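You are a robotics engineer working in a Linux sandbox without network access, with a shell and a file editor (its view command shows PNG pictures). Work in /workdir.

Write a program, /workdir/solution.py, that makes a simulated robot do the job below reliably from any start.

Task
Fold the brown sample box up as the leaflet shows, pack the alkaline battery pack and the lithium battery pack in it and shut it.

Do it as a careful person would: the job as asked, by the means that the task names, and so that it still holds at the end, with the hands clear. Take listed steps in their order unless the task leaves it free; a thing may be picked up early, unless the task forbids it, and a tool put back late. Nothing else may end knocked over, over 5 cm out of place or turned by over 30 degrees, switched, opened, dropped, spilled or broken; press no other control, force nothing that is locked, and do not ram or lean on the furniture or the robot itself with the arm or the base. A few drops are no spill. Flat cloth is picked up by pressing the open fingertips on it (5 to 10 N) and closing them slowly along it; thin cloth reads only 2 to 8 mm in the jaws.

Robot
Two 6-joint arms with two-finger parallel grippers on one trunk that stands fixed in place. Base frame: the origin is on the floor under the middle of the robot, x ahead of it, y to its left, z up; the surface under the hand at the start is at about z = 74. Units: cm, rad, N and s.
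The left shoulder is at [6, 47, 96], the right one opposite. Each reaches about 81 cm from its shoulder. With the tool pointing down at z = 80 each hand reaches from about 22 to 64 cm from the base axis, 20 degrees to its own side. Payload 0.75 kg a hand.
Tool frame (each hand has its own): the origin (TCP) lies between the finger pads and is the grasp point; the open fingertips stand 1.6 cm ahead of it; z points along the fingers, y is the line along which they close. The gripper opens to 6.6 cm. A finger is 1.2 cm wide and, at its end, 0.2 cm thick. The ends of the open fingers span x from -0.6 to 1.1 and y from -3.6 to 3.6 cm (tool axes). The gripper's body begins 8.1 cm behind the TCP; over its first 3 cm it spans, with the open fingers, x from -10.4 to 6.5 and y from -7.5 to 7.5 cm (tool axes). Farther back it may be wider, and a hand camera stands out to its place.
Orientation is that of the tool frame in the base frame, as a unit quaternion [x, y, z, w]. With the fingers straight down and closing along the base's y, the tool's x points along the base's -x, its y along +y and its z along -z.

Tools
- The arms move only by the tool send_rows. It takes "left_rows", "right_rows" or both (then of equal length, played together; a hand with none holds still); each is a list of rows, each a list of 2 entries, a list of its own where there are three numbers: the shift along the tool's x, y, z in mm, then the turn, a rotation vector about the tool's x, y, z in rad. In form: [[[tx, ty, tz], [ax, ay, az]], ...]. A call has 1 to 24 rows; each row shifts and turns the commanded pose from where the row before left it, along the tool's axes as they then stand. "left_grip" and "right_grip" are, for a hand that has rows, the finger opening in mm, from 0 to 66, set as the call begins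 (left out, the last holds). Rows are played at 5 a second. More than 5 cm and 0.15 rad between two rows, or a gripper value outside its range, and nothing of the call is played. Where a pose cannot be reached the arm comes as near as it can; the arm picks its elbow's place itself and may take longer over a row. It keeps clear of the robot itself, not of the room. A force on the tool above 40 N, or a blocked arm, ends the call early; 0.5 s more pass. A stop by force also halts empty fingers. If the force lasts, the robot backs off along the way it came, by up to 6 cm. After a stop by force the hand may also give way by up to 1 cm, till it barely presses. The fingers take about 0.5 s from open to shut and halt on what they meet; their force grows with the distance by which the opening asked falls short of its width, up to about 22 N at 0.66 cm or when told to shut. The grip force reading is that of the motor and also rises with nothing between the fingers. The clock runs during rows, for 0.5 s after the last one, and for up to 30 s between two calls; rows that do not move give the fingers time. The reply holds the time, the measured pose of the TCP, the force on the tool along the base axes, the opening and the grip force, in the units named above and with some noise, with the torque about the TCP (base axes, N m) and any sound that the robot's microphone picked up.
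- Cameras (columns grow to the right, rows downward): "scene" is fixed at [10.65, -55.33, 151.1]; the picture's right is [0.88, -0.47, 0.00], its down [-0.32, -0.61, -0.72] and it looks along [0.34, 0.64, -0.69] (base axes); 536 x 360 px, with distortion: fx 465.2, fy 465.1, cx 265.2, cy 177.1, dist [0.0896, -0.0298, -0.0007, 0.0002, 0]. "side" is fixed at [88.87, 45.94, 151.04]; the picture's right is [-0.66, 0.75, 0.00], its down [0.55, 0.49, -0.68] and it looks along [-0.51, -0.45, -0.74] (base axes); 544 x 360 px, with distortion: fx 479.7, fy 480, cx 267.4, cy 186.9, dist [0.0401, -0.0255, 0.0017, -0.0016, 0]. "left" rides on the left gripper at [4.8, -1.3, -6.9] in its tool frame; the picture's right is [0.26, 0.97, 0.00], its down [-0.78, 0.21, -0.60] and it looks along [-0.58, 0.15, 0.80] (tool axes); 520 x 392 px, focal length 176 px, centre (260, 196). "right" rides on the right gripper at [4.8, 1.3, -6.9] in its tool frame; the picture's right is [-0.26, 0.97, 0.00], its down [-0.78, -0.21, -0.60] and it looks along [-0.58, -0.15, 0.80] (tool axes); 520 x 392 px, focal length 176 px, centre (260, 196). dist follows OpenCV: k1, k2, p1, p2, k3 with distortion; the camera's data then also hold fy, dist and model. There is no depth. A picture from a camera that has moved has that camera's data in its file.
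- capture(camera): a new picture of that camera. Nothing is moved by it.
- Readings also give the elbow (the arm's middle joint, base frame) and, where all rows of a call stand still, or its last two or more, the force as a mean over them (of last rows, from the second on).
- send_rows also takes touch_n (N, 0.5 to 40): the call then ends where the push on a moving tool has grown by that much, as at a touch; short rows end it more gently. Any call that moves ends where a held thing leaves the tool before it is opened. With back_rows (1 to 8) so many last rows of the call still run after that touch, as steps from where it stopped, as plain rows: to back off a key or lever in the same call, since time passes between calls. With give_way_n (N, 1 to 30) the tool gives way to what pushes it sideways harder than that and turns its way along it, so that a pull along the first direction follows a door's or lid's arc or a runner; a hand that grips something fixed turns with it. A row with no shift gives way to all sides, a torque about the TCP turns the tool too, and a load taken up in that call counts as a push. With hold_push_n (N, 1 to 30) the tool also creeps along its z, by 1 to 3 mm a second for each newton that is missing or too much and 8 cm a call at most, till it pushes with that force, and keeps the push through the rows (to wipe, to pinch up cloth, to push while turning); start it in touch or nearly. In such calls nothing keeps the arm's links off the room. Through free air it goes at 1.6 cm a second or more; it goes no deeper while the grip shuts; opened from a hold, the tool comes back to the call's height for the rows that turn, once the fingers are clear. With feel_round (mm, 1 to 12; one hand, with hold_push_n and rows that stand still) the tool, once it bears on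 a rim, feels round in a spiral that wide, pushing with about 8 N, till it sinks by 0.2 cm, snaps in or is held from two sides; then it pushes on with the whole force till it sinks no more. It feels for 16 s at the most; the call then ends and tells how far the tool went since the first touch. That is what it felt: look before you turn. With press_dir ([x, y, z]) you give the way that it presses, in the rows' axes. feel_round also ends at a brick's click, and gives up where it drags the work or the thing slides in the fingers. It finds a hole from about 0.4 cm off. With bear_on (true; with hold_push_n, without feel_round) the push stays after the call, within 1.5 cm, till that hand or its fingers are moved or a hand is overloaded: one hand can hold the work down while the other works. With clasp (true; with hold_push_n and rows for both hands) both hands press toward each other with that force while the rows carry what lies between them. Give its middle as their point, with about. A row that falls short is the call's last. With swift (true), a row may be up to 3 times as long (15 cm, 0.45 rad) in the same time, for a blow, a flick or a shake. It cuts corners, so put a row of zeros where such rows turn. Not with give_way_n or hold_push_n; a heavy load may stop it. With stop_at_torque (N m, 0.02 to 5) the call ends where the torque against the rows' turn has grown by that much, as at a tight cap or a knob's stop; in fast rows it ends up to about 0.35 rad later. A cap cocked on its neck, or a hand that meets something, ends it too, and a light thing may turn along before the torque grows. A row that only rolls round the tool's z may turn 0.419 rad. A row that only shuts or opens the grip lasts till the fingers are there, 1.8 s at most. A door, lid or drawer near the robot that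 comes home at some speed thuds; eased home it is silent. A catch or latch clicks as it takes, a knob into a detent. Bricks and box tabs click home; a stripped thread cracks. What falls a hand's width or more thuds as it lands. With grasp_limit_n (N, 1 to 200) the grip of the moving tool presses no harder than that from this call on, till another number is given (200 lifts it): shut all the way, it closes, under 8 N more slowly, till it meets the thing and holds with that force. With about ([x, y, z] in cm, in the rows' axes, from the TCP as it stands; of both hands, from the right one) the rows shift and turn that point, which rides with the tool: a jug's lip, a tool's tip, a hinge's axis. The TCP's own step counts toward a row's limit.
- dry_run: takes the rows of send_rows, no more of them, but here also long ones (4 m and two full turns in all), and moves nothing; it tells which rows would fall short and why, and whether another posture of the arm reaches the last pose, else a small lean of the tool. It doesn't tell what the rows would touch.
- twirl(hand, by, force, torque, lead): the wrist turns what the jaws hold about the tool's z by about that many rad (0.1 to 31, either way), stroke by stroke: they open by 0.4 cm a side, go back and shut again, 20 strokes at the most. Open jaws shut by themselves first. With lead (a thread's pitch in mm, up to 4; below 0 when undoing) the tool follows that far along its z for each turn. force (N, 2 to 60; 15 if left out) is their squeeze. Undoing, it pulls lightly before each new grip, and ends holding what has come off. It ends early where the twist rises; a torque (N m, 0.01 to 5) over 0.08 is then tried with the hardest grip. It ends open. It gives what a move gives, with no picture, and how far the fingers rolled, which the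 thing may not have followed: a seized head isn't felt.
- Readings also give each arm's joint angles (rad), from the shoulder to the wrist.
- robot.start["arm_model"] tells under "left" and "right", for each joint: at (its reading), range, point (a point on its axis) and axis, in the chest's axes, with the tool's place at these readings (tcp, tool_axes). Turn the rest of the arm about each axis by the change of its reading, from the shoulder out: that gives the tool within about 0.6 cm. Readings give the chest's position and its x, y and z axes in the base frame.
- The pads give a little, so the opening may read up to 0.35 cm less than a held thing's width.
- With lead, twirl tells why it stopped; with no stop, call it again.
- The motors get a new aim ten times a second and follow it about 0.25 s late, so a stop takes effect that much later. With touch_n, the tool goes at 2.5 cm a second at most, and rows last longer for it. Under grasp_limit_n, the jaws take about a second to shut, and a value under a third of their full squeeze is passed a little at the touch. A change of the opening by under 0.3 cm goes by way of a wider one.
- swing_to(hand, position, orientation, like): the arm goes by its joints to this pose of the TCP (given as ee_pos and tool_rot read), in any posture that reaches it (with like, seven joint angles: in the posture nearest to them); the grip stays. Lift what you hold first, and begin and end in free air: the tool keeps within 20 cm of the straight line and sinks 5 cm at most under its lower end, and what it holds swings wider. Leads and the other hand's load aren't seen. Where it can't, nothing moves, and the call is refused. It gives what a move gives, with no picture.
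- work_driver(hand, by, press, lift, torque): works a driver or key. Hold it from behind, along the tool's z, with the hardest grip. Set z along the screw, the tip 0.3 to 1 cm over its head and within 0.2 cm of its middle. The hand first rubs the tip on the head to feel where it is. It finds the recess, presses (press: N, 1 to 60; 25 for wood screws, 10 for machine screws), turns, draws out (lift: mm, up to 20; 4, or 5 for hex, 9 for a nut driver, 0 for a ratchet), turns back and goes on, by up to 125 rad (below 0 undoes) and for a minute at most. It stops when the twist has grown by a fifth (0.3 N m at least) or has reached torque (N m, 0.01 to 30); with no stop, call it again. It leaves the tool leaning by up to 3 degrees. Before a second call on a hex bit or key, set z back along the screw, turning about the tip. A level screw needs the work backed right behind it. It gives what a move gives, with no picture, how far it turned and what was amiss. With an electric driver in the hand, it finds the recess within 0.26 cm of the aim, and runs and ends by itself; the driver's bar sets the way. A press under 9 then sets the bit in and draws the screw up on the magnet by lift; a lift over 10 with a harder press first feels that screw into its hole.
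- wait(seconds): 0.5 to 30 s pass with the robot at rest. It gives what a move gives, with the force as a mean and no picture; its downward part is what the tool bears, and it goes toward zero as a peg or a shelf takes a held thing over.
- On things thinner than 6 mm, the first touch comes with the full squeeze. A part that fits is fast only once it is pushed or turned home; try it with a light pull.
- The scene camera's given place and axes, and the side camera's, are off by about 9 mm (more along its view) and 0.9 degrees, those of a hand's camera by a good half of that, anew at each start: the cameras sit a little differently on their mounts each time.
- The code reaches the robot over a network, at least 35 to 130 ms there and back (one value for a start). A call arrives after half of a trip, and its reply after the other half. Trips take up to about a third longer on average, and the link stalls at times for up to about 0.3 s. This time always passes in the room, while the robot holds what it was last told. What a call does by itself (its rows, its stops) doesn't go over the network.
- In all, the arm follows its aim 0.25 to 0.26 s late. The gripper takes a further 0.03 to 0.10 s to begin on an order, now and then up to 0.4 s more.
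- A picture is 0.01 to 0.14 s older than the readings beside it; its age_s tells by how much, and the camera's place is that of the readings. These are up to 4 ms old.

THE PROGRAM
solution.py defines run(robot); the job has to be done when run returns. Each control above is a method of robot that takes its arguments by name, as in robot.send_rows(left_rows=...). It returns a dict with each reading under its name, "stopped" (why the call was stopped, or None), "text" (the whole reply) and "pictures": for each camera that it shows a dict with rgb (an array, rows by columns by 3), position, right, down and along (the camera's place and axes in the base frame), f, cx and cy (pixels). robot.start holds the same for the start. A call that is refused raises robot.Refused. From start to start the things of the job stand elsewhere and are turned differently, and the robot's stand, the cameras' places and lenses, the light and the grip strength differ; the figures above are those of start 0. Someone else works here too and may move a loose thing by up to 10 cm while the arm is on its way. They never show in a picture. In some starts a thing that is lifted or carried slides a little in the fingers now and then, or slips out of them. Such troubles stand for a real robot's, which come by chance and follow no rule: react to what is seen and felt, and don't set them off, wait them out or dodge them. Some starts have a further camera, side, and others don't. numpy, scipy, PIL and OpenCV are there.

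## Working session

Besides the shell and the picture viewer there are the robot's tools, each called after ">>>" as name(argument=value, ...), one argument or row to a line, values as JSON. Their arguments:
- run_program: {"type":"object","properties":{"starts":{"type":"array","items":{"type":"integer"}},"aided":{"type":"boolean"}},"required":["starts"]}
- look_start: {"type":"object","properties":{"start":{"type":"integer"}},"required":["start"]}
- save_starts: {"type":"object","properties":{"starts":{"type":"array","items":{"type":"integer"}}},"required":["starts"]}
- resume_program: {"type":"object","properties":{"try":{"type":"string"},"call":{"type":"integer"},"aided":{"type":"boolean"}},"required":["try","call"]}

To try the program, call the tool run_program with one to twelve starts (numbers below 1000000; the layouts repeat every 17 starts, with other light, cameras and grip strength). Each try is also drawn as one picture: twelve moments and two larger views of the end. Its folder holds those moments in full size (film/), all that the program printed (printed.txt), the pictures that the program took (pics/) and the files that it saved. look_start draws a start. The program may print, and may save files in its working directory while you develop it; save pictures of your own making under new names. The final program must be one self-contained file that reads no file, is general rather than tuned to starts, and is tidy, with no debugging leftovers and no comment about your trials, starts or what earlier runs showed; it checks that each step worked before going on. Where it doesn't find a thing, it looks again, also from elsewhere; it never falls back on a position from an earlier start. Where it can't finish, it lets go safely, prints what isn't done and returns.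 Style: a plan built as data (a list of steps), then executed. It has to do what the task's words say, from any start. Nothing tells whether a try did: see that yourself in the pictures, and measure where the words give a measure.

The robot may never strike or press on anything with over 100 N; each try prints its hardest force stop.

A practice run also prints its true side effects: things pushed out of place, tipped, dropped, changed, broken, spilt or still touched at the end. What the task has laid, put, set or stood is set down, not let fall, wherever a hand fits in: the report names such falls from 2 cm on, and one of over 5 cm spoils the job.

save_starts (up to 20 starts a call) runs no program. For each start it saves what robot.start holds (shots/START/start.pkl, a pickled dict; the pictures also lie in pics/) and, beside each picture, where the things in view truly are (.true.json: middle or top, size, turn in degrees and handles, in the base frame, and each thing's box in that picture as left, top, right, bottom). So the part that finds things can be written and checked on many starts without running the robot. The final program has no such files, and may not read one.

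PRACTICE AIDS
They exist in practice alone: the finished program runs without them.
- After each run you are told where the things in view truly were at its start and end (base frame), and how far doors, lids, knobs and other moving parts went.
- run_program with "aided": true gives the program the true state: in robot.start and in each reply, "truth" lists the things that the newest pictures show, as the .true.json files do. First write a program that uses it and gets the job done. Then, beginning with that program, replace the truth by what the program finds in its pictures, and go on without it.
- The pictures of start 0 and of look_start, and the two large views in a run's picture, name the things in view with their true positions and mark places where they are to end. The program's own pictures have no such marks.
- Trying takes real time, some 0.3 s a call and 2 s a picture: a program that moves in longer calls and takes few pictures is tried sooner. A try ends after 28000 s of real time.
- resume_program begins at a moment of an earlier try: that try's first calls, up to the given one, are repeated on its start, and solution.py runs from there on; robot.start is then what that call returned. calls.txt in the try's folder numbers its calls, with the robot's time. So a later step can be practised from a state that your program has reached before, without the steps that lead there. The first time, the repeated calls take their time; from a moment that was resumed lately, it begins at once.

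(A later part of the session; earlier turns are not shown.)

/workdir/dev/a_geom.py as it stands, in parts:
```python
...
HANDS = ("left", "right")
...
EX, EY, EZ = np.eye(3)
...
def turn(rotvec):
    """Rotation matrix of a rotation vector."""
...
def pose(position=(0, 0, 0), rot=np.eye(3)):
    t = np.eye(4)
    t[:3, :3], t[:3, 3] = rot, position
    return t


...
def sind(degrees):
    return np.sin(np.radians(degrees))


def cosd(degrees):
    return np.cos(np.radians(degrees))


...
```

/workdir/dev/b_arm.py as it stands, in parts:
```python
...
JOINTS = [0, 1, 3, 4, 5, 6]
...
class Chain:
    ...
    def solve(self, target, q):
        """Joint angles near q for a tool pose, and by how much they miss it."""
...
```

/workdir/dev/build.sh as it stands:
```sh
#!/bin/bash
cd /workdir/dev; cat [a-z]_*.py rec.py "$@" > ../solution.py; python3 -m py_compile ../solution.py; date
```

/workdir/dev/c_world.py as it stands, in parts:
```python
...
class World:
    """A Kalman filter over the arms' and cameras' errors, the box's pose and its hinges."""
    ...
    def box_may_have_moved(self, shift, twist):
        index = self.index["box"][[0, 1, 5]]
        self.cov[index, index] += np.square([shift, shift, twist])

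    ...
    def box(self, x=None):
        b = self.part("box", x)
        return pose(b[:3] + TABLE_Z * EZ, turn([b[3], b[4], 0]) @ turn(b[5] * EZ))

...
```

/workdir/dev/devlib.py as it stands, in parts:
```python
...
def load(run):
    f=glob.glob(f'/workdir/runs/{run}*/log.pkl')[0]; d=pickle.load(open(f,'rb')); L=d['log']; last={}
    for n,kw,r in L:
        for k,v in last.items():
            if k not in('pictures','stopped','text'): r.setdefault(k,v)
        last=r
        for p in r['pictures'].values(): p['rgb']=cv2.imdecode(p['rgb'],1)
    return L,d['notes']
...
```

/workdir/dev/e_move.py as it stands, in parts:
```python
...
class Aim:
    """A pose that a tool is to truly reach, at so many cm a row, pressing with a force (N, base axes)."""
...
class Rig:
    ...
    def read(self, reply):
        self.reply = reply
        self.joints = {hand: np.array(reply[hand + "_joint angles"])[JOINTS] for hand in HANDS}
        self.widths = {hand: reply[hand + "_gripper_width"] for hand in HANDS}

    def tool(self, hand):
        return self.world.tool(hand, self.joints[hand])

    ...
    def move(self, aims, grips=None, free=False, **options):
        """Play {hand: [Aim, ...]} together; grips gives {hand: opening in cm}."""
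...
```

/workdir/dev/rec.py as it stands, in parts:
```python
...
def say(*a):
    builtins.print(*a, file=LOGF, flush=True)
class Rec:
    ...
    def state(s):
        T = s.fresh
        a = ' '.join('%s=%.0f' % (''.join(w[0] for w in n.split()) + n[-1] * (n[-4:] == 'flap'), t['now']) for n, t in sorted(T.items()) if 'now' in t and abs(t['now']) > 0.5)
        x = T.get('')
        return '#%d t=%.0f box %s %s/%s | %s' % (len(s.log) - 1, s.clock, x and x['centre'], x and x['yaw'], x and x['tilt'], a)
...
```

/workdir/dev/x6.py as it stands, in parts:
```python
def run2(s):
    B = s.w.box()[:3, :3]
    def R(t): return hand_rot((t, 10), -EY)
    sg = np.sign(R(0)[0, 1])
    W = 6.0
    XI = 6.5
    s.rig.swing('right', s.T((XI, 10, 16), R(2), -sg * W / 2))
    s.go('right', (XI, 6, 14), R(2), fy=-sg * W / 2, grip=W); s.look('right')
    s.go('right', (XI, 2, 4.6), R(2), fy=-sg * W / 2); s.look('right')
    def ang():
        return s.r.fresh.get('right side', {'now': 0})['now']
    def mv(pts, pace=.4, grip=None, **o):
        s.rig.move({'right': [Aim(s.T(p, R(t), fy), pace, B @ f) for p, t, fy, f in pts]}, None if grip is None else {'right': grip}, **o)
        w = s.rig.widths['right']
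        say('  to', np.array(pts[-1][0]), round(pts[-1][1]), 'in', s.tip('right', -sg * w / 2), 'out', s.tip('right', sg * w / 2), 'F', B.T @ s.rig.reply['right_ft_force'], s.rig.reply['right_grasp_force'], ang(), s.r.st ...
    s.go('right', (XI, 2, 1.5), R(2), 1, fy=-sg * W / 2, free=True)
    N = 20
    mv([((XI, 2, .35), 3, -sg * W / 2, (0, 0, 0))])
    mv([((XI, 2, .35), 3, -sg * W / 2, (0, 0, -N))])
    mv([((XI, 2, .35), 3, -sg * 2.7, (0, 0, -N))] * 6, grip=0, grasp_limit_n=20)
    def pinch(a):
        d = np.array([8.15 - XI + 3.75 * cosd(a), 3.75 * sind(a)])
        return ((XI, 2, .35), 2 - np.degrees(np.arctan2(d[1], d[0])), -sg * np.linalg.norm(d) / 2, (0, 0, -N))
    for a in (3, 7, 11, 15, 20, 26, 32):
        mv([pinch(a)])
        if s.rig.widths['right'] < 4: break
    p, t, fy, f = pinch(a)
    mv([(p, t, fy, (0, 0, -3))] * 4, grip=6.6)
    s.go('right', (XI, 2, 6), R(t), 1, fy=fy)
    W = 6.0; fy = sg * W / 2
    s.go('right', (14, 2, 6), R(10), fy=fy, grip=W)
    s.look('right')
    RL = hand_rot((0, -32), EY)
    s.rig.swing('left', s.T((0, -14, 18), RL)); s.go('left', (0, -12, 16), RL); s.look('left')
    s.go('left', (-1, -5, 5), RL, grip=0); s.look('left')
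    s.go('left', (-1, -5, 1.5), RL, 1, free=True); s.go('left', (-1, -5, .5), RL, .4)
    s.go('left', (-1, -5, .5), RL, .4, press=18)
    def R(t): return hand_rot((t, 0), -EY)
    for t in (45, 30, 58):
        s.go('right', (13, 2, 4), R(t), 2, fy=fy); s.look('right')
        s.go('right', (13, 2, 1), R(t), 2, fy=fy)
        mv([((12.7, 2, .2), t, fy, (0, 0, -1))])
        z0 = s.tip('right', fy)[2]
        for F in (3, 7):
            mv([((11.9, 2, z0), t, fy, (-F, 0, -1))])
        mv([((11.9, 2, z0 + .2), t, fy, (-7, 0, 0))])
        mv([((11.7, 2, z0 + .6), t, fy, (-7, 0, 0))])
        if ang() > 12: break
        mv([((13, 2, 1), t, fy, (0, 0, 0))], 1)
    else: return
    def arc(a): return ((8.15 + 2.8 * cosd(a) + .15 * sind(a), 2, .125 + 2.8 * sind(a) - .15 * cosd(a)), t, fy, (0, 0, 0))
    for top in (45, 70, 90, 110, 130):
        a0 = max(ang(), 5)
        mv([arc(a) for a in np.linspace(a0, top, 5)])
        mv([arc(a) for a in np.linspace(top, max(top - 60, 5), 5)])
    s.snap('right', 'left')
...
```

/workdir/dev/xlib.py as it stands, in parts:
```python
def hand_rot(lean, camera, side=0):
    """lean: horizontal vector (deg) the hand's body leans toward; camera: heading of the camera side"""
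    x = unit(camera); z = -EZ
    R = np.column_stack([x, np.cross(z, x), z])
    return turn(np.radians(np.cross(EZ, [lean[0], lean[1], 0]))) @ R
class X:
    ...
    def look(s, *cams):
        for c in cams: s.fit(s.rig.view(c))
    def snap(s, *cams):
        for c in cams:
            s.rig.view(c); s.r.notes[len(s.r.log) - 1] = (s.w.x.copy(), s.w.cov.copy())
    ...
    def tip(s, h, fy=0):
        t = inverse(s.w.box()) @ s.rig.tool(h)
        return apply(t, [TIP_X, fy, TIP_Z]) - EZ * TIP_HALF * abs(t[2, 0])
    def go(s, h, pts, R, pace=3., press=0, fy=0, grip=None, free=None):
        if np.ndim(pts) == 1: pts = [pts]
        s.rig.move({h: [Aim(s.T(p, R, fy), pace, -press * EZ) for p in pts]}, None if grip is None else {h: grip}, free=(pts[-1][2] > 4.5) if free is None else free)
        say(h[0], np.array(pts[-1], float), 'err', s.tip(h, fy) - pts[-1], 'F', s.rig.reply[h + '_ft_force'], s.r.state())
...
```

>>> run_program(
  starts=[6],
  aided=true,
)

```text
start 6: the program ran to its end; ended at 23 s after 16 calls; force stops 1, the hardest at 40 N; side effects: none; picture: runs/008_start6/film.png
truly, at the start (base frame, cm): brown sample box middle [43.4, -2.2, 74.1], turned -176.0 degrees; alkaline battery pack middle [34.4, 30.0, 74.9], turned 106.0 degrees; brown sample box inside top [43.4, -2.4, 74.3], turned -176.0 degrees; lithium battery pack middle [49.7, 22.7, 74.9], turned 64.0 degrees; brown sample box right side middle [33.4, -2.9, 74.1], turned to 0.0 degrees (shut 90.0, open 0.0); brown sample box right front ear middle [32.7, 6.6, 74.1], turned to 0.0 degrees (shut 90.0, open 0.0); brown sample box right back ear middle [34.1, -12.3, 74.1], turned to 0.0 degrees (shut 90.0, open 0.0); brown sample box front wall middle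 [42.7, 7.3, 74.1], turned to -0.0 degrees (shut 90.0, open 0.0); brown sample box back wall middle [44.1, -11.7, 74.1], turned to -0.0 degrees (shut 90.0, open 0.0); brown sample box wall top middle [42.6, 9.5, 74.1], turned to 0.0 degrees (shut 90.0, open 0.0); brown sample box inner wall middle [42.4, 11.6, 74.1], turned to 0.0 degrees (shut 90.0, open 0.0); brown sample box left side middle [53.4, -1.5, 74.1], turned to 0.0 degrees (shut 90.0, open 0.0); brown sample box right lid wing middle [35.7, -21.6, 74.1], turned to 0.0 degrees (shut 90.0, open 0.0); yellow t-shirt middle [61.5, 42.0, 75.1], its own corners (two of the hem, then the upper outer ends) [[73.5, 44.4, 75.3], [73.3, 37.8, 74.9], [64.7, 35.0, 74.9], [64.8, 49.2, 75.1]], the middle of its top edge [74.0, 42.2, 74.8], 27% lying open; brown sample box lid middle [44.8, -20.7, 74.1], turned to -0.0 degrees (shut 90.0, open 0.0); brown sample box left front ear middle [52.7, 8.1, 74.1], turned to 0.0 degrees (shut 90.0, open 0.0)
truly, at the end (base frame, cm): brown sample box middle [44.6, -1.6, 74.1], turned -175.0 degrees; alkaline battery pack middle [34.4, 30.0, 74.9], turned 106.0 degrees; brown sample box inside top [44.6, -1.8, 74.3], turned -175.0 degrees; lithium battery pack middle [49.7, 22.7, 74.9], turned 64.0 degrees; brown sample box right side middle [34.6, -2.5, 74.3], turned to 4.2 degrees (shut 90.0, open 0.0); brown sample box right back ear middle [35.5, -11.9, 74.3], turned to 0.2 degrees (shut 90.0, open 0.0); brown sample box back wall middle [45.5, -11.1, 74.2], turned to 0.1 degrees (shut 90.0, open 0.0); brown sample box right front ear middle [33.8, 7.1, 74.3], turned to -0.0 degrees (shut 90.0, open 0.0); brown sample box right lid wing middle [37.2, -21.1, 74.2], turned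 to 0.0 degrees (shut 90.0, open 0.0); brown sample box front wall middle [43.8, 7.9, 74.2], turned to 0.7 degrees (shut 90.0, open 0.0); brown sample box wall top middle [43.6, 10.1, 74.2], turned to -0.0 degrees (shut 90.0, open 0.0); brown sample box lid middle [46.2, -20.1, 74.2], turned to -0.2 degrees (shut 90.0, open 0.0); brown sample box inner wall middle [43.4, 12.2, 74.2], turned to -0.0 degrees (shut 90.0, open 0.0); brown sample box left side middle [54.6, -0.7, 74.2], turned to 0.2 degrees (shut 90.0, open 0.0); brown sample box left back ear middle [55.4, -10.2, 74.2], turned to 0.1 degrees (shut 90.0, open 0.0); brown sample box left front ear middle [53.7, 8.8, 74.2], turned to -0.0 degrees (shut 90.0, open 0.0)
truly, parts that move: brown sample box right side turns from 90 (shut) to 0 (open) degrees: 0 at the start, 0 to 18.7 on the way, 4.2 at the end; brown sample box right front ear turns from 90 (shut) to 0 (open) degrees: 0 at the start, 0 to 0 on the way, -0 at the end; brown sample box right back ear turns from 90 (shut) to 0 (open) degrees: 0 at the start, 0 to 0.2 on the way, 0.2 at the end; brown sample box front wall turns from 90 (shut) to 0 (open) degrees: -0 at the start, -0 to 0.7 on the way, 0.7 at the end; brown sample box back wall turns from 90 (shut) to 0 (open) degrees: -0 at the start, -0 to 0.4 on the way, 0.1 at the end; brown sample box wall top turns from 90 (shut) to 0 (open) degrees: 0 at the start, 0 to 0 on the way, -0 at the end; brown sample box inner wall turns from 90 (shut) to 0 (open) degrees: 0 at the start, 0 to 0 on the way, -0 at the end; brown sample box left side turns from 90 (shut) to 0 (open) degrees: 0 at the start, 0 to 0.2 on the way, 0.2 at the end
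on the tool passed its limit at 40 N (the readings are from after the stop); the commanded pose is now the measured one
```

```bash
cd /workdir; tail -n +7 runs/008_start6/log.txt | cut -c1-170
```

```text
r [ 6.5  6.  14. ] err [ 0.12  0.03 -0.21] F [-6.5, -7.5, -0.1] #2 t=6 box [43.4, -2.2, 74.1] -176.0/0 | 
  look right 1.0 [-0.13 -0.05  0.17] [43.47 -2.19  0.  ] -175.7
r [6.5 2.  4.6] err [ 0.11  0.03 -0.22] F [-6.1, -8.7, 3.1] #4 t=8 box [43.4, -2.2, 74.1] -176.0/0 | 
  look right 0.99 [-0.08  0.02  0.03] [43.47 -2.19  0.02] -175.7
r [6.5 2.  1.5] err [ 0.41  0.22 -0.28] F [1.6, 1.0, 3.1] #6 t=10 box [43.4, -2.2, 74.1] -176.0/0 | 
  to [6.5  2.   0.35] 3 in [6.33 2.01 0.48] out [12.34  1.99  0.18] F [7.65 8.56 7.7 ] 0.8 0.0 #7 t=11 box [43.6, -2.1, 74.1] -17
  to [6.5  2.   0.35] 3 in [6.44 2.09 0.47] out [12.35  2.    0.16] F [ -9.87 -10.2   20.7 ] 0.0 0.0 #8 t=12 box [43.5, -2.1, 74.1] -17
  to [6.5  2.   0.35] 3 in [7.16 1.97 0.45] out [12.15  1.98  0.22] F [ 8.26  4.5  23.6 ] 19.0 0.4 #9 t=14 box [43.0, -2.1, 74.1] -17
  to [6.5  2.   0.35] 0 in [7.23 2.   0.41] out [12.13  2.05  0.45] F [14.49  8.75 25.6 ] 19.3 4.5 #10 t=16 box [43.0, -2.1, 74.1] -1
  to [6.5  2.   0.35] -3 in [7.41 1.93 0.38] out [12.13  2.03  0.64] F [13.68  7.21 23.4 ] 17.1 8.1 #11 t=17 box [43.0, -2.1, 74.1] -1
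  to [6.5  2.   0.35] -6 in [7.37 1.94 0.37] out [12.08  2.05  0.83] F [14.45  6.85 25.  ] 18.9 11.3 #12 t=19 box [43.0, -2.0, 74.1] -1
  to [6.5  2.   0.35] -8 in [7.4  1.93 0.34] out [12.01  2.05  1.  ] F [14.94  9.42 25.4 ] 17.8 14.6 #13 t=20 box [43.0, -2.0, 74.1] -1
  to [6.5  2.   0.35] -12 in [7.64 1.89 0.37] out [11.8   2.05  1.24] F [14.42  6.45 24.5 ] 15.5 18.0 #14 t=21 box [43.2, -2.0, 74.1] -1
  to [6.5  2.   0.35] -16 in [7.97 1.76 0.42] out [11.31  1.93  1.34] F [17.23  9.15 24.89] 15.8 18.7 #15 t=22 box [43.6, -1.9, 74.1] -1
Traceback (most recent call last):
  File "solution.py", line 773, in run
    try: run2(X(robot))
         ~~~~^^^^^^^^^^
  File "solution.py", line 803, in run2
    mv([(p, t, fy, (0, 0, -3))] * 4, grip=6.6)
    ~~^^^^^^^^^^^^^^^^^^^^^^^^^^^^^^^^^^^^^^^^
  File "solution.py", line 788, in mv
    s.rig.move({'right': [Aim(s.T(p, R(t), fy), pace, B @ f) for p, t, fy, f in pts]}, None if grip is None else {'right': grip}, **o)
    ~~~~~~~~~~^^^^^^^^^^^^^^^^^^^^^^^^^^^^^^^^^^^^^^^^^^^^^^^^^^^^^^^^^^^^^^^^^^^^^^^^^^^^^^^^^^^^^^^^^^^^^^^^^^^^^^^^^^^^^^^^^^^^^^^^
  File "solution.py", line 688, in move
    raise Failed(f"a move was stopped: {self.reply['stopped']}")
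<run_path>.Failed: a move was stopped: stopped in row 2 (right hand): the force on the tool passed its limit at 40 N (the readings are from after the stop); the commanded
```

```bash
cd /workdir/dev; python3 - <<'E'
s=open('x6.py').read()
s=s.replace("W = 6.0\n    XI = 6.5","W = 6.5\n    XI = 5.9").replace("-sg * 2.7, (0, 0, -N))] * 6, grip=0, grasp_limit_n=20","-sg * 2.9, (0, 0, -N))] * 6, grip=0, grasp_limit_n=15").replace("N = 20","N = 18")
s=s.replace("for a in (3, 7, 11, 15, 20, 26, 32):","for a in (5, 11, 18, 26, 34):").replace("-sg * np.linalg.norm(d) / 2, (0, 0, -N))","-sg * (np.linalg.norm(d) - .2) / 2, (0, 0, -N))")
s=s.replace("    mv([(p, t, fy, (0, 0, -3))] * 4, grip=6.6)\n","    mv([(p, t, fy, (0, 0, 0))], grip=6.6)\n")
open('x6.py','w').write(s)
E
./build.sh xlib.py x6.py
```

```text
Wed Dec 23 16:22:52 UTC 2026
```

>>> run_program(
  starts=[6],
  aided=true,
)

```text
start 6: the program ran to its end; ended at 22 s after 15 calls; force stops 1, the hardest at 40 N; side effects: none; picture: runs/009_start6/film.png
truly, at the start (base frame, cm): brown sample box middle [43.4, -2.2, 74.1], turned -176.0 degrees; alkaline battery pack middle [34.4, 30.0, 74.9], turned 106.0 degrees; brown sample box inside top [43.4, -2.4, 74.3], turned -176.0 degrees; lithium battery pack middle [49.7, 22.7, 74.9], turned 64.0 degrees; brown sample box right side middle [33.4, -2.9, 74.1], turned to 0.0 degrees (shut 90.0, open 0.0); brown sample box right front ear middle [32.7, 6.6, 74.1], turned to 0.0 degrees (shut 90.0, open 0.0); brown sample box right back ear middle [34.1, -12.3, 74.1], turned to 0.0 degrees (shut 90.0, open 0.0); brown sample box front wall middle [42.7, 7.3, 74.1], turned to -0.0 degrees (shut 90.0, open 0.0); brown sample box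 back wall middle [44.1, -11.7, 74.1], turned to -0.0 degrees (shut 90.0, open 0.0); brown sample box wall top middle [42.6, 9.5, 74.1], turned to 0.0 degrees (shut 90.0, open 0.0); brown sample box inner wall middle [42.4, 11.6, 74.1], turned to 0.0 degrees (shut 90.0, open 0.0); brown sample box left side middle [53.4, -1.5, 74.1], turned to 0.0 degrees (shut 90.0, open 0.0); brown sample box right lid wing middle [35.7, -21.6, 74.1], turned to 0.0 degrees (shut 90.0, open 0.0); yellow t-shirt middle [61.5, 42.0, 75.1], its own corners (two of the hem, then the upper outer ends) [[73.5, 44.4, 75.3], [73.3, 37.8, 74.9], [64.7, 35.0, 74.9], [64.8, 49.2, 75.1]], the middle of its top edge [74.0, 42.2, 74.8], 27% lying open; brown sample box lid middle [44.8, -20.7, 74.1], turned to -0.0 degrees (shut 90.0, open 0.0); brown sample box left front ear middle [52.7, 8.1, 74.1], turned to 0.0 degrees (shut 90.0, open 0.0)
truly, at the end (base frame, cm): brown sample box middle [44.1, -1.5, 74.1], turned -174.0 degrees; alkaline battery pack middle [34.4, 30.0, 74.9], turned 106.0 degrees; brown sample box inside top [44.1, -1.7, 74.3], turned -174.0 degrees; lithium battery pack middle [49.7, 22.7, 74.9], turned 64.0 degrees; brown sample box right side middle [34.2, -2.5, 74.4], turned to 8.7 degrees (shut 90.0, open 0.0); brown sample box right back ear middle [35.2, -11.9, 74.4], turned to 0.2 degrees (shut 90.0, open 0.0); brown sample box back wall middle [45.1, -11.0, 74.2], turned to 0.2 degrees (shut 90.0, open 0.0); brown sample box right front ear middle [33.2, 7.0, 74.4], turned to -0.0 degrees (shut 90.0, open 0.0); brown sample box front wall middle [43.2, 8.0, 74.2], turned to 0.6 degrees (shut 90.0, open 0.0); brown sample box right lid wing middle [37.0, -21.1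, 74.2], turned to 0.0 degrees (shut 90.0, open 0.0); brown sample box wall top middle [42.9, 10.1, 74.2], turned to -0.0 degrees (shut 90.0, open 0.0); brown sample box lid middle [46.0, -20.0, 74.2], turned to -0.2 degrees (shut 90.0, open 0.0); brown sample box inner wall middle [42.7, 12.3, 74.2], turned to -0.0 degrees (shut 90.0, open 0.0); brown sample box left side middle [54.1, -0.5, 74.2], turned to 0.2 degrees (shut 90.0, open 0.0); brown sample box left back ear middle [55.0, -9.9, 74.2], turned to 0.2 degrees (shut 90.0, open 0.0); brown sample box left front ear middle [53.1, 9.0, 74.2], turned to 0.5 degrees (shut 90.0, open 0.0)
truly, parts that move: brown sample box right side turns from 90 (shut) to 0 (open) degrees: 0 at the start, 0 to 25 on the way, 8.7 at the end; brown sample box right front ear turns from 90 (shut) to 0 (open) degrees: 0 at the start, 0 to 0 on the way, -0 at the end; brown sample box right back ear turns from 90 (shut) to 0 (open) degrees: 0 at the start, 0 to 0.2 on the way, 0.2 at the end; brown sample box front wall turns from 90 (shut) to 0 (open) degrees: -0 at the start, -0 to 0.6 on the way, 0.6 at the end; brown sample box back wall turns from 90 (shut) to 0 (open) degrees: -0 at the start, -0 to 0.2 on the way, 0.2 at the end; brown sample box wall top turns from 90 (shut) to 0 (open) degrees: 0 at the start, 0 to 0 on the way, -0 at the end; brown sample box inner wall turns from 90 (shut) to 0 (open) degrees: 0 at the start, 0 to 0 on the way, -0 at the end; brown sample box left side turns from 90 (shut) to 0 (open) degrees: 0 at the start, 0 to 0.2 on the way, 0.2 at the end
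on the tool passed its limit at 40 N (the readings are from after the stop); the commanded pose is now the measured one
```

```bash
cd /workdir; tail -n +11 runs/009_start6/log.txt | cut -c1-170
```

```text
r [5.9 2.  1.5] err [ 0.4   0.25 -0.41] F [-0.3, -1.3, 3.0] #6 t=9 box [43.4, -2.2, 74.1] -176.0/0 | 
  to [5.9  2.   0.35] 3 in [6.02 2.07 0.48] out [12.61  2.02  0.18] F [ 1.7   2.58 12.6 ] 0.0 0.0 #7 t=10 box [43.6, -2.1, 74.1] -17
  to [5.9  2.   0.35] 3 in [5.96 2.09 0.49] out [12.55  2.06  0.17] F [-4.5  -3.98 27.8 ] 0.0 0.0 #8 t=12 box [43.6, -2.1, 74.1] -17
  to [5.9  2.   0.35] 3 in [6.72 1.98 0.43] out [12.29  2.01  0.18] F [11.82  7.85 25.2 ] 12.9 0.1 #9 t=14 box [42.9, -2.0, 74.1] -17
  to [5.9  2.   0.35] -1 in [6.58 1.98 0.4 ] out [12.16  2.04  0.53] F [13.68  8.61 23.  ] 16.1 5.9 #10 t=15 box [43.0, -1.9, 74.1] -1
  to [5.9  2.   0.35] -5 in [6.5  2.02 0.35] out [12.02  2.1   0.8 ] F [14.44  8.06 24.1 ] 15.2 11.1 #11 t=16 box [43.0, -1.9, 74.1] -1
  to [5.9  2.   0.35] -9 in [6.45 1.98 0.4 ] out [11.85  2.11  1.25] F [15.02  9.12 22.9 ] 13.3 17.4 #12 t=18 box [43.1, -1.8, 74.1] -1
  to [5.9  2.   0.35] -14 in [6.44 1.95 0.38] out [11.69  2.12  1.68] F [14.47  7.05 23.3 ] 14.4 25.0 #13 t=19 box [43.1, -1.7, 74.1] -1
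  to [5.9  2.   0.35] -19 in [6.82 2.04 0.43] out [9.8  2.19 1.4 ] F [ 1.41 -2.71 16.1 ] 0.0 8.6 #14 t=21 box [43.0, -1.9, 74.1] -1
Traceback (most recent call last):
  File "solution.py", line 773, in run
    try: run2(X(robot))
         ~~~~^^^^^^^^^^
  File "solution.py", line 803, in run2
    mv([(p, t, fy, (0, 0, 0))], grip=6.6)
    ~~^^^^^^^^^^^^^^^^^^^^^^^^^^^^^^^^^^^
  File "solution.py", line 788, in mv
    s.rig.move({'right': [Aim(s.T(p, R(t), fy), pace, B @ f) for p, t, fy, f in pts]}, None if grip is None else {'right': grip}, **o)
    ~~~~~~~~~~^^^^^^^^^^^^^^^^^^^^^^^^^^^^^^^^^^^^^^^^^^^^^^^^^^^^^^^^^^^^^^^^^^^^^^^^^^^^^^^^^^^^^^^^^^^^^^^^^^^^^^^^^^^^^^^^^^^^^^^^
  File "solution.py", line 688, in move
    raise Failed(f"a move was stopped: {self.reply['stopped']}")
<run_path>.Failed: a move was stopped: stopped in row 2 (right hand): the force on the tool passed its limit at 40 N (the readings are from after the stop); the commanded
```

```bash
cd /workdir/dev; python3 - <<'E'
s=open('x6.py').read()
s=s.replace("for a in (5, 11, 18, 26, 34):","for a in (13, 27):")
s=s.replace("""    mv([(p, t, fy, (0, 0, 0))], grip=6.6)
    s.go('right', (XI, 2, 6), R(t), 1, fy=fy)
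""","""    here = s.rig.tool('right')
    s.rig.move({'right': [Aim(here, 1), Aim(pose(EZ * 3) @ here, 1)]}, {'right': 6.6}); say(s.r.state())
""")
s=s.replace("    s.look('right')\n    RL","    s.w.box_may_have_moved(1, .05); s.look('right'); B = s.w.box()[:3, :3]\n    RL")
s=s.replace("(-1, -5, .5), RL, .4, press=18","(-1, -5, .5), RL, .4, press=15")
s=s.replace("""        for F in (3, 7):
            mv([((11.9, 2, z0), t, fy, (-F, 0, -1))])
        mv([((11.9, 2, z0 + .2), t, fy, (-7, 0, 0))])
        mv([((11.7, 2, z0 + .6), t, fy, (-7, 0, 0))])
""","""        mv([((11.3, 2, z0), t, fy, (-2, 0, 0))])
        mv([((10.7, 2, z0 + .4), t, fy, (-2, 0, 3))])
""")
open('x6.py','w').write(s)
E
./build.sh xlib.py x6.py
```

```text
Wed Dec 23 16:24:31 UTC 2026
```

>>> run_program(
  starts=[6],
  aided=true,
)

```text
start 6: the program ran to its end; ended at 32 s after 22 calls; force stops 0; side effects: sample box is still touched; picture: runs/010_start6/film.png
truly, at the start (base frame, cm): brown sample box middle [43.4, -2.2, 74.1], turned -176.0 degrees; alkaline battery pack middle [34.4, 30.0, 74.9], turned 106.0 degrees; brown sample box inside top [43.4, -2.4, 74.3], turned -176.0 degrees; lithium battery pack middle [49.7, 22.7, 74.9], turned 64.0 degrees; brown sample box right side middle [33.4, -2.9, 74.1], turned to 0.0 degrees (shut 90.0, open 0.0); brown sample box right front ear middle [32.7, 6.6, 74.1], turned to 0.0 degrees (shut 90.0, open 0.0); brown sample box right back ear middle [34.1, -12.3, 74.1], turned to 0.0 degrees (shut 90.0, open 0.0); brown sample box front wall middle [42.7, 7.3, 74.1], turned to -0.0 degrees (shut 90.0, open 0.0); brown sample box back wall middle [44.1, -11.7, 74.1], turned to -0.0 degrees (shut 90.0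, open 0.0); brown sample box wall top middle [42.6, 9.5, 74.1], turned to 0.0 degrees (shut 90.0, open 0.0); brown sample box inner wall middle [42.4, 11.6, 74.1], turned to 0.0 degrees (shut 90.0, open 0.0); brown sample box left side middle [53.4, -1.5, 74.1], turned to 0.0 degrees (shut 90.0, open 0.0); brown sample box right lid wing middle [35.7, -21.6, 74.1], turned to 0.0 degrees (shut 90.0, open 0.0); yellow t-shirt middle [61.5, 42.0, 75.1], its own corners (two of the hem, then the upper outer ends) [[73.5, 44.4, 75.3], [73.3, 37.8, 74.9], [64.7, 35.0, 74.9], [64.8, 49.2, 75.1]], the middle of its top edge [74.0, 42.2, 74.8], 27% lying open; brown sample box lid middle [44.8, -20.7, 74.1], turned to -0.0 degrees (shut 90.0, open 0.0); brown sample box left front ear middle [52.7, 8.1, 74.1], turned to 0.0 degrees (shut 90.0, open 0.0)
truly, at the end (base frame, cm): brown sample box middle [43.6, -1.8, 74.1], turned -175.0 degrees; alkaline battery pack middle [34.4, 30.0, 74.9], turned 106.0 degrees; brown sample box inside top [43.6, -2.0, 74.3], turned -175.0 degrees; lithium battery pack middle [49.7, 22.7, 74.9], turned 64.0 degrees; brown sample box front wall middle [42.7, 7.6, 74.2], turned to 0.3 degrees (shut 90.0, open 0.0); brown sample box wall top middle [42.5, 9.8, 74.2], turned to 0.0 degrees (shut 90.0, open 0.0); brown sample box inner wall middle [42.3, 12.0, 74.2], turned to -0.0 degrees (shut 90.0, open 0.0); brown sample box right side middle [33.6, -2.8, 74.4], turned to 7.2 degrees (shut 90.0, open 0.0); brown sample box left front ear middle [52.6, 8.7, 74.2], turned to 0.0 degrees (shut 90.0, open 0.0); brown sample box right back ear middle [34.6, -12.2, 74.4], turned to 0.2 degrees (shut 90.0, open 0.0); brown sample box left side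 middle [53.6, -0.9, 74.1], turned to 0.0 degrees (shut 90.0, open 0.0); brown sample box right front ear middle [32.7, 6.8, 74.4], turned to -0.0 degrees (shut 90.0, open 0.0); brown sample box back wall middle [44.5, -11.3, 74.1], turned to -0.0 degrees (shut 90.0, open 0.0); brown sample box right lid wing middle [36.3, -21.4, 74.2], turned to 0.0 degrees (shut 90.0, open 0.0); brown sample box left back ear middle [54.4, -10.3, 74.2], turned to 0.2 degrees (shut 90.0, open 0.0); brown sample box lid middle [45.3, -20.3, 74.2], turned to 0.0 degrees (shut 90.0, open 0.0)
truly, parts that move: brown sample box right side turns from 90 (shut) to 0 (open) degrees: 0 at the start, 0 to 26 on the way, 7.2 at the end; brown sample box right front ear turns from 90 (shut) to 0 (open) degrees: 0 at the start, 0 to 0 on the way, -0 at the end; brown sample box right back ear turns from 90 (shut) to 0 (open) degrees: 0 at the start, 0 to 0.2 on the way, 0.2 at the end; brown sample box front wall turns from 90 (shut) to 0 (open) degrees: -0 at the start, -0 to 0.3 on the way, 0.3 at the end; brown sample box back wall turns from 90 (shut) to 0 (open) degrees: -0 at the start, -0 to 0.2 on the way, -0 at the end; brown sample box wall top turns from 90 (shut) to 0 (open) degrees: 0 at the start, 0 to 0 on the way, 0 at the end; brown sample box inner wall turns from 90 (shut) to 0 (open) degrees: 0 at the start, 0 to 0 on the way, -0 at the end; brown sample box left side turns from 90 (shut) to 0 (open) degrees: 0 at the start, 0 to 0 on the way, 0 at the end
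and} hand cannot reach {np.round(aim.tool[:3, 3], 1)}")
<run_path>.Failed: the right hand cannot reach [31.9 -5.3 81.3]
```

```bash
cd /workdir; tail -n +14 runs/010_start6/log.txt | cut -c1-170
```

```text
  to [5.9  2.   0.35] 3 in [6.58 2.02 0.42] out [12.26  2.03  0.17] F [ 8.4   3.69 24.8 ] 13.2 0.2 #9 t=14 box [42.9, -2.1, 74.1] -17
  to [5.9  2.   0.35] -6 in [6.49 1.98 0.38] out [12.06  2.07  0.98] F [13.26  8.34 22.8 ] 14.5 13.6 #10 t=16 box [43.0, -2.0, 74.1] -1
  to [5.9  2.   0.35] -15 in [6.4  2.03 0.29] out [11.66  2.19  1.66] F [13.49  7.32 24.2 ] 13.8 26.0 #11 t=18 box [43.1, -1.9, 74.1] -1
#12 t=20 box [43.5, -1.8, 74.1] -174.0/0 | rs=7
r [14.  2.  6.] err [ 0.07  0.01 -0.25] F [7.3, 9.2, -4.5] #13 t=22 box [43.5, -1.8, 74.1] -174.0/0 | rs=7
  look right 0.99 [ 0.24  0.14 -0.01] [43.63 -1.75  0.02] -174.4
l [  0. -12.  16.] err [0.11 0.15 0.05] F [-8.1, 6.5, 0.2] #16 t=26 box [43.5, -1.8, 74.1] -174.0/0 | rs=7
  look left 0.96 [-0.33 -0.31 -0.21] [43.61 -1.76 -0.02] -174.4
l [-1. -5.  5.] err [-0.07 -0.06 -0.31] F [-8.2, 7.9, 3.3] #18 t=28 box [43.5, -1.8, 74.1] -174.0/0 | rs=7
  look left 0.95 [-0.04 -0.04 -0.  ] [43.62 -1.78 -0.01] -174.4
l [-1.  -5.   1.5] err [ 0.03 -0.15 -0.17] F [0.4, 0.0, 3.2] #20 t=30 box [43.5, -1.8, 74.1] -174.0/0 | rs=7
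l [-1.  -5.   0.5] err [ 0.07 -0.    0.05] F [-7.1, 7.6, 6.4] #21 t=31 box [43.6, -1.8, 74.1] -174.0/0 | rs=7
l [-1.  -5.   0.5] err [-0.05 -0.03  0.03] F [3.1, -2.1, 15.9] #22 t=32 box [43.6, -1.8, 74.1] -175.0/0 | rs=7
Traceback (most recent call last):
  File "solution.py", line 773, in run
    try: run2(X(robot))
         ~~~~^^^^^^^^^^
  File "solution.py", line 815, in run2
    s.go('right', (13, 2, 4), R(t), 2, fy=fy); s.look('right')
    ~~~~^^^^^^^^^^^^^^^^^^^^^^^^^^^^^^^^^^^^^
  File "solution.py", line 769, in go
    s.rig.move({h: [Aim(s.T(p, R, fy), pace, -press * EZ) for p in pts]}, None if grip is None else {h: grip}, free=(pts[-1][2] > 4.5) if free is None else free)
    ~~~~~~~~~~^^^^^^^^^^^^^^^^^^^^^^^^^^^^^^^^^^^^^^^^^^^^^^^^^^^^^^^^^^^^^^^^^^^^^^^^^^^^^^^^^^^^^^^^^^^^^^^^^^^^^^^^^^^^^^^^^^^^^^^^^^^^^^^^^^^^^^^^^^^^^^^^^^^
  File "solution.py", line 666, in move
    plans[hand] = arm.commands(arm.stations(path, q), q)
                               ~~~~~~~~~~~~^^^^^^^^^
  File "solution.py", line 604, in stations
    raise Failed(f"the {self.hand} hand cannot reach {np.round(aim.tool[:3, 3], 1)}")
<run_path>.Failed: the right hand cannot reach [31.9 -5.3 81.3]
```

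```bash
cd /workdir/dev; cat > k1.py <<'E'
from devlib import *
exec(open('xlib.py').read().split('class X')[0])
st=pickle.load(open('../shots/6/start.pkl','rb')); w=World(st)
for h in HANDS:
    c=w.chains[h]; print(h,np.degrees(c.low).round(),np.degrees(c.high).round(),np.degrees(np.array(st[h+'_joint angles'])[JOINTS]).round(), c.points[1])
c=w.chains['right']; q=np.array(st['right_joint angles'])[JOINTS]
B=pose((43.6,-1.8,74),turn(EZ*np.radians(-175)))
for cam in (-EY,EY):
  q=np.array(st['right_joint angles'])[JOINTS]
  for t in (0,10,20,30,45,58):
    R=hand_rot((t,0),cam); T=B@pose(np.array([13,2,4])-R@[.39,3*np.sign(R[0,1]),1.6],R)
    q,m=c.solve(T,q); print(cam[1],t,np.degrees(q).round(),round(m,2))
E
python3 k1.py
```

```text
left [-175. -104.    2. -175. -105. -175.] [175.  70. 178. 175. 126. 175.] [17.  7. 96. -0. 78. 17.] [ 5.97 46.98 96.  ]
right [-175. -104.    2. -175. -105. -175.] [175.  70. 178. 175. 126. 175.] [56. 37. 50.  0. 95. 56.] [  6.01 -47.02  96.  ]
-1.0 0 [ 56.  42.  78.   0.  60. 141.] 0.0
-1.0 10 [ 60.  37.  86. -10.  51. 151.] 0.0
-1.0 20 [ 64.  35.  92. -24.  45. 165.] 0.0
-1.0 30 [ 68.  33.  97. -41.  42. 172.] 3.69
-1.0 45 [ 74.  34. 103. -66.  46. 172.] 12.87
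-1.0 58 [ 78.  38. 105. -81.  55. 172.] 18.86
1.0 0 [ 57.  43.  76.  -0.  61. -38.] 0.0
1.0 10 [ 60.  39.  84. -10.  53. -29.] 0.0
1.0 20 [ 64.  36.  90. -24.  46. -15.] 0.0
1.0 30 [ 68.  34.  95. -41.  43.   2.] 0.0
1.0 45 [ 74.  35. 101. -65.  47.  27.] 0.0
1.0 58 [ 79.  39. 103. -80.  56.  44.] 0.0
```

```bash
cd /workdir/dev; python3 - <<'E'
s=open('x6.py').read()
i=s.index("    def R(t): return hand_rot((t, 0), -EY)")
s=s[:i]+'''    t = 25
    s.go('right', (13, 2, 4), R(t), 2, fy=fy); s.look('right')
    s.go('right', (13, 2, 1), R(t), 2, fy=fy)
    mv([((12.7, 2, .2), t, fy, (0, 0, -1))])
    z0 = s.tip('right', fy)[2]
    mv([((11.7, 2, z0), t, fy, (-3, 0, 0))])
    def arc(a, r, f): return ((8.15 + r * cosd(a) + .15 * sind(a), 2, .125 + r * sind(a) - .15 * cosd(a)), t, fy, (-f * sind(a + 20), 0, f * cosd(a + 20)))
    for a, r in ((15, 3.3), (25, 3.1), (35, 3), (50, 2.8), (65, 2.8), (80, 2.8)): mv([arc(a, r, 6)])
    s.snap('right')
    for top in (90, 105, 120, 135):
        a0 = max(ang(), 5)
        mv([arc(a, 2.8, 6) for a in np.linspace(a0, top, 3)])
        mv([arc(a, 2.8, 0) for a in np.linspace(top - 10, top - 55, 3)])
    s.snap('right', 'left')
    s.r.wait(seconds=10); say(s.r.state())
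'''
s=s.replace("hand_rot((t, 10), -EY)","hand_rot((t, 5), EY)")
open('x6.py','w').write(s)
E
./build.sh xlib.py x6.py
```

```text
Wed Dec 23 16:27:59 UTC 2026
```

>>> run_program(
  starts=[6],
  aided=true,
)

```text
start 6: the program ran to its end; ended at 74 s after 45 calls; force stops 0; side effects: sample box is still touched; sample box right side is still touched; picture: runs/011_start6/film.png
truly, at the start (base frame, cm): brown sample box middle [43.4, -2.2, 74.1], turned -176.0 degrees; alkaline battery pack middle [34.4, 30.0, 74.9], turned 106.0 degrees; brown sample box inside top [43.4, -2.4, 74.3], turned -176.0 degrees; lithium battery pack middle [49.7, 22.7, 74.9], turned 64.0 degrees; brown sample box right side middle [33.4, -2.9, 74.1], turned to 0.0 degrees (shut 90.0, open 0.0); brown sample box right front ear middle [32.7, 6.6, 74.1], turned to 0.0 degrees (shut 90.0, open 0.0); brown sample box right back ear middle [34.1, -12.3, 74.1], turned to 0.0 degrees (shut 90.0, open 0.0); brown sample box front wall middle [42.7, 7.3, 74.1], turned to -0.0 degrees (shut 90.0, open 0.0); brown sample box back wall middle [44.1, -11.7, 74.1], turned to -0.0 degrees (shut 90.0, open 0.0); brown sample box wall top middle [42.6, 9.5, 74.1], turned to 0.0 degrees (shut 90.0, open 0.0); brown sample box inner wall middle [42.4, 11.6, 74.1], turned to 0.0 degrees (shut 90.0, open 0.0); brown sample box left side middle [53.4, -1.5, 74.1], turned to 0.0 degrees (shut 90.0, open 0.0); brown sample box right lid wing middle [35.7, -21.6, 74.1], turned to 0.0 degrees (shut 90.0, open 0.0); yellow t-shirt middle [61.5, 42.0, 75.1], its own corners (two of the hem, then the upper outer ends) [[73.5, 44.4, 75.3], [73.3, 37.8, 74.9], [64.7, 35.0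, 74.9], [64.8, 49.2, 75.1]], the middle of its top edge [74.0, 42.2, 74.8], 27% lying open; brown sample box lid middle [44.8, -20.7, 74.1], turned to -0.0 degrees (shut 90.0, open 0.0); brown sample box left front ear middle [52.7, 8.1, 74.1], turned to 0.0 degrees (shut 90.0, open 0.0)
truly, at the end (base frame, cm): brown sample box middle [44.4, -1.3, 74.1], turned -173.0 degrees; alkaline battery pack middle [34.4, 30.0, 74.9], turned 106.0 degrees; brown sample box inside top [44.4, -1.5, 74.3], turned -173.0 degrees; lithium battery pack middle [49.7, 22.7, 74.9], turned 64.0 degrees; brown sample box front wall middle [43.2, 8.1, 74.2], turned to 0.2 degrees (shut 90.0, open 0.0); brown sample box right side middle [35.5, -2.5, 75.8], turned to 64.4 degrees (shut 90.0, open 0.0); brown sample box wall top middle [42.9, 10.3, 74.2], turned to -0.0 degrees (shut 90.0, open 0.0); brown sample box inner wall middle [42.7, 12.4, 74.2], turned to -0.0 degrees (shut 90.0, open 0.0); brown sample box right back ear middle [36.7, -11.8, 75.8], turned to 0.1 degrees (shut 90.0, open 0.0); brown sample box left front ear middle [53.1, 9.4, 74.2], turned to 0.1 degrees (shut 90.0, open 0.0); brown sample box right front ear middle [34.3, 7.1, 75.8], turned to -0.0 degrees (shut 90.0, open 0.0); brown sample box left side middle [54.3, -0.1, 74.1], turned to 0.0 degrees (shut 90.0, open 0.0); brown sample box back wall middle [45.6, -10.8, 74.1], turned to 0.0 degrees (shut 90.0, open 0.0); brown sample box right lid wing middle [37.8, -21.1, 74.2], turned to -0.0 degrees (shut 90.0, open 0.0); brown sample box left back ear middle [55.5, -9.4, 74.2], turned to 0.1 degrees (shut 90.0, open 0.0); brown sample box lid middle [46.7, -19.7, 74.2], turned to -0.0 degrees (shut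 90.0, open 0.0)
truly, parts that move: brown sample box right side turns from 90 (shut) to 0 (open) degrees: 0 at the start, 0 to 110.4 on the way, 64.4 at the end; brown sample box right front ear turns from 90 (shut) to 0 (open) degrees: 0 at the start, 0 to 0 on the way, -0 at the end; brown sample box right back ear turns from 90 (shut) to 0 (open) degrees: 0 at the start, 0 to 0.1 on the way, 0.1 at the end; brown sample box front wall turns from 90 (shut) to 0 (open) degrees: -0 at the start, -0 to 0.2 on the way, 0.2 at the end; brown sample box back wall turns from 90 (shut) to 0 (open) degrees: -0 at the start, -0 to 0.2 on the way, 0 at the end; brown sample box wall top turns from 90 (shut) to 0 (open) degrees: 0 at the start, 0 to 0 on the way, -0 at the end; brown sample box inner wall turns from 90 (shut) to 0 (open) degrees: 0 at the start, 0 to 0 on the way, -0 at the end; brown sample box left side turns from 90 (shut) to 0 (open) degrees: 0 at the start, 0 to 0 on the way, 0 at the end
```

```bash
cd /workdir; tail -n +14 runs/011_start6/log.txt | cut -c1-170
```

```text
  to [5.9  2.   0.35] 3 in [6.16 2.2  0.37] out [12.    2.21  0.09] F [ 7.14  5.59 24.3 ] 12.6 0.2 #9 t=15 box [43.3, -2.0, 74.1] -17
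  to [5.9  2.   0.35] -6 in [6.12 2.15 0.34] out [11.87  2.16  0.96] F [13.81 11.71 22.7 ] 13.9 14.3 #10 t=17 box [43.3, -1.9, 74.1] -1
  to [5.9  2.   0.35] -15 in [6.04 2.07 0.37] out [11.5   2.1   1.78] F [15.16 11.01 23.5 ] 13.7 28.0 #11 t=19 box [43.4, -1.9, 74.1] -1
#12 t=21 box [43.8, -1.7, 74.1] -176.0/0 | rs=8
r [14.  2.  6.] err [ 0.1   0.04 -0.2 ] F [7.8, 12.0, -2.8] #13 t=23 box [43.8, -1.7, 74.1] -176.0/0 | rs=8
  look right 0.99 [ 0.36  0.51 -0.02] [43.76 -1.61  0.01] -175.4
l [  0. -12.  16.] err [ 0.13  0.07 -0.11] F [-8.0, 6.1, 0.5] #16 t=26 box [43.8, -1.7, 74.1] -176.0/0 | rs=8
  look left 0.98 [-0.22 -0.31 -0.08] [43.74 -1.6  -0.04] -175.5
l [-1. -5.  5.] err [-0.01  0.09 -0.21] F [-8.1, 7.3, 2.6] #18 t=28 box [43.8, -1.7, 74.1] -176.0/0 | rs=8
  look left 0.97 [-0.03 -0.11 -0.21] [43.79 -1.64 -0.05] -175.5
l [-1.  -5.   1.5] err [ 0.11 -0.11 -0.17] F [-0.2, 0.7, 5.2] #20 t=30 box [43.8, -1.7, 74.1] -176.0/0 | rs=8
l [-1.  -5.   0.5] err [-0.11  0.01  0.12] F [-8.2, 7.7, 4.8] #21 t=31 box [43.8, -1.7, 74.1] -176.0/0 | rs=8
l [-1.  -5.   0.5] err [-0.08  0.    0.06] F [-0.2, -1.7, 17.0] #22 t=33 box [43.8, -1.7, 74.1] -176.0/0 | rs=8
r [13.  2.  4.] err [ 0.06  0.05 -0.01] F [2.4, 2.5, 4.3] #23 t=34 box [43.8, -1.7, 74.1] -176.0/0 | rs=8
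  look right 0.98 [-0.04  0.08 -0.01] [43.82 -1.59 -0.05] -175.4
r [13.  2.  1.] err [ 0.04  0.15 -0.07] F [0.6, 1.3, 2.8] #25 t=35 box [43.8, -1.7, 74.1] -176.0/0 | rs=8
  to [12.7  2.   0.2] 25 in [7.06 2.23 2.69] out [12.49  2.11  0.19] F [7.78 9.3  7.7 ] 0.6 8.0 #26 t=36 box [43.8, -1.7, 74.1] -1
  to [11.7   2.    0.18] 25 in [6.26 1.98 2.7 ] out [11.73  1.92  0.18] F [10.24  9.9   5.3 ] 2.1 8.5 #27 t=37 box [43.8, -1.7, 74.1] -1
  to [11.38  2.    0.83] 25 in [6.   1.98 3.26] out [11.53  1.94  0.69] F [ 7.33  1.31 -6.5 ] 3.7 17.5 #28 t=38 box [43.8, -1.6, 74.1] -1
  to [11.02  2.    1.3 ] 25 in [5.83 1.93 3.59] out [11.35  1.89  1.03] F [ 7.4  -1.4  -9.01] 3.6 22.6 #29 t=39 box [43.9, -1.6, 74.1] -1
  to [10.69  2.    1.72] 25 in [5.3  1.96 3.97] out [10.83  1.95  1.42] F [ 8.82  3.7  -9.6 ] 4.3 29.0 #30 t=40 box [44.2, -1.4, 74.1] -1
  to [10.06  2.    2.17] 25 in [4.75 1.94 4.52] out [10.28  1.93  1.96] F [10.35  3.98 -5.61] 3.9 39.3 #31 t=42 box [44.3, -1.3, 74.1] -1
  to [9.47 2.   2.6 ] 25 in [3.79 1.84 5.38] out [9.26 1.79 2.79] F [ 7.03  1.34 -6.  ] 2.5 60.6 #32 t=43 box [44.3, -1.3, 74.1] -1
  to [8.78 2.   2.86] 25 in [3.34 1.91 5.46] out [8.81 1.83 2.87] F [14.07  7.69  3.49] 2.6 68.5 #33 t=44 box [44.4, -1.3, 74.1] -1
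  to [8.3  2.   2.92] 25 in [2.94 1.87 5.49] out [8.41 1.8  2.92] F [14.62  8.24  3.99] 2.7 75.7 #35 t=46 box [44.4, -1.3, 74.1] -1
  to [10.53  2.    1.61] 25 in [5.09 2.21 4.02] out [10.51  2.11  1.5 ] F [-1.48 -3.39  4.3 ] 0.2 36.6 #36 t=48 box [44.4, -1.3, 74.1] -1
  to [7.57 2.   2.87] 25 in [2.1  1.92 5.41] out [7.56 1.82 2.89] F [12.25  8.74  5.2 ] 1.3 91.5 #37 t=51 box [44.4, -1.3, 74.1] -1
  to [10.06  2.    2.17] 25 in [4.65 2.27 4.69] out [10.07  2.14  2.17] F [-7.62 -9.81 -5.  ] 0.0 44.3 #38 t=53 box [44.4, -1.3, 74.1] -1
  to [6.88 2.   2.62] 25 in [1.77 2.02 5.07] out [7.23 1.92 2.54] F [11.59  6.78  7.39] 1.5 100.5 #39 t=56 box [44.4, -1.3, 74.1] -1
  to [9.47 2.   2.6 ] 25 in [4.06 2.17 5.03] out [9.48 2.08 2.51] F [ -7.5  -10.73  -5.1 ] 0.6 55.2 #40 t=58 box [44.4, -1.3, 74.1] -1
  to [6.28 2.   2.21] 25 in [1.55 1.91 4.21] out [7.07 1.82 1.72] F [14.67  8.84  7.99] 2.7 110.4 #41 t=61 box [44.4, -1.3, 74.1] -1
  to [8.78 2.   2.86] 25 in [3.41 2.27 5.1 ] out [8.85 2.16 2.62] F [ -7.46 -10.33  -5.7 ] 0.0 64.9 #42 t=64 box [44.4, -1.3, 74.1] -1
#45 t=74 box [44.4, -1.3, 74.1] -173.0/0 | rs=64
```

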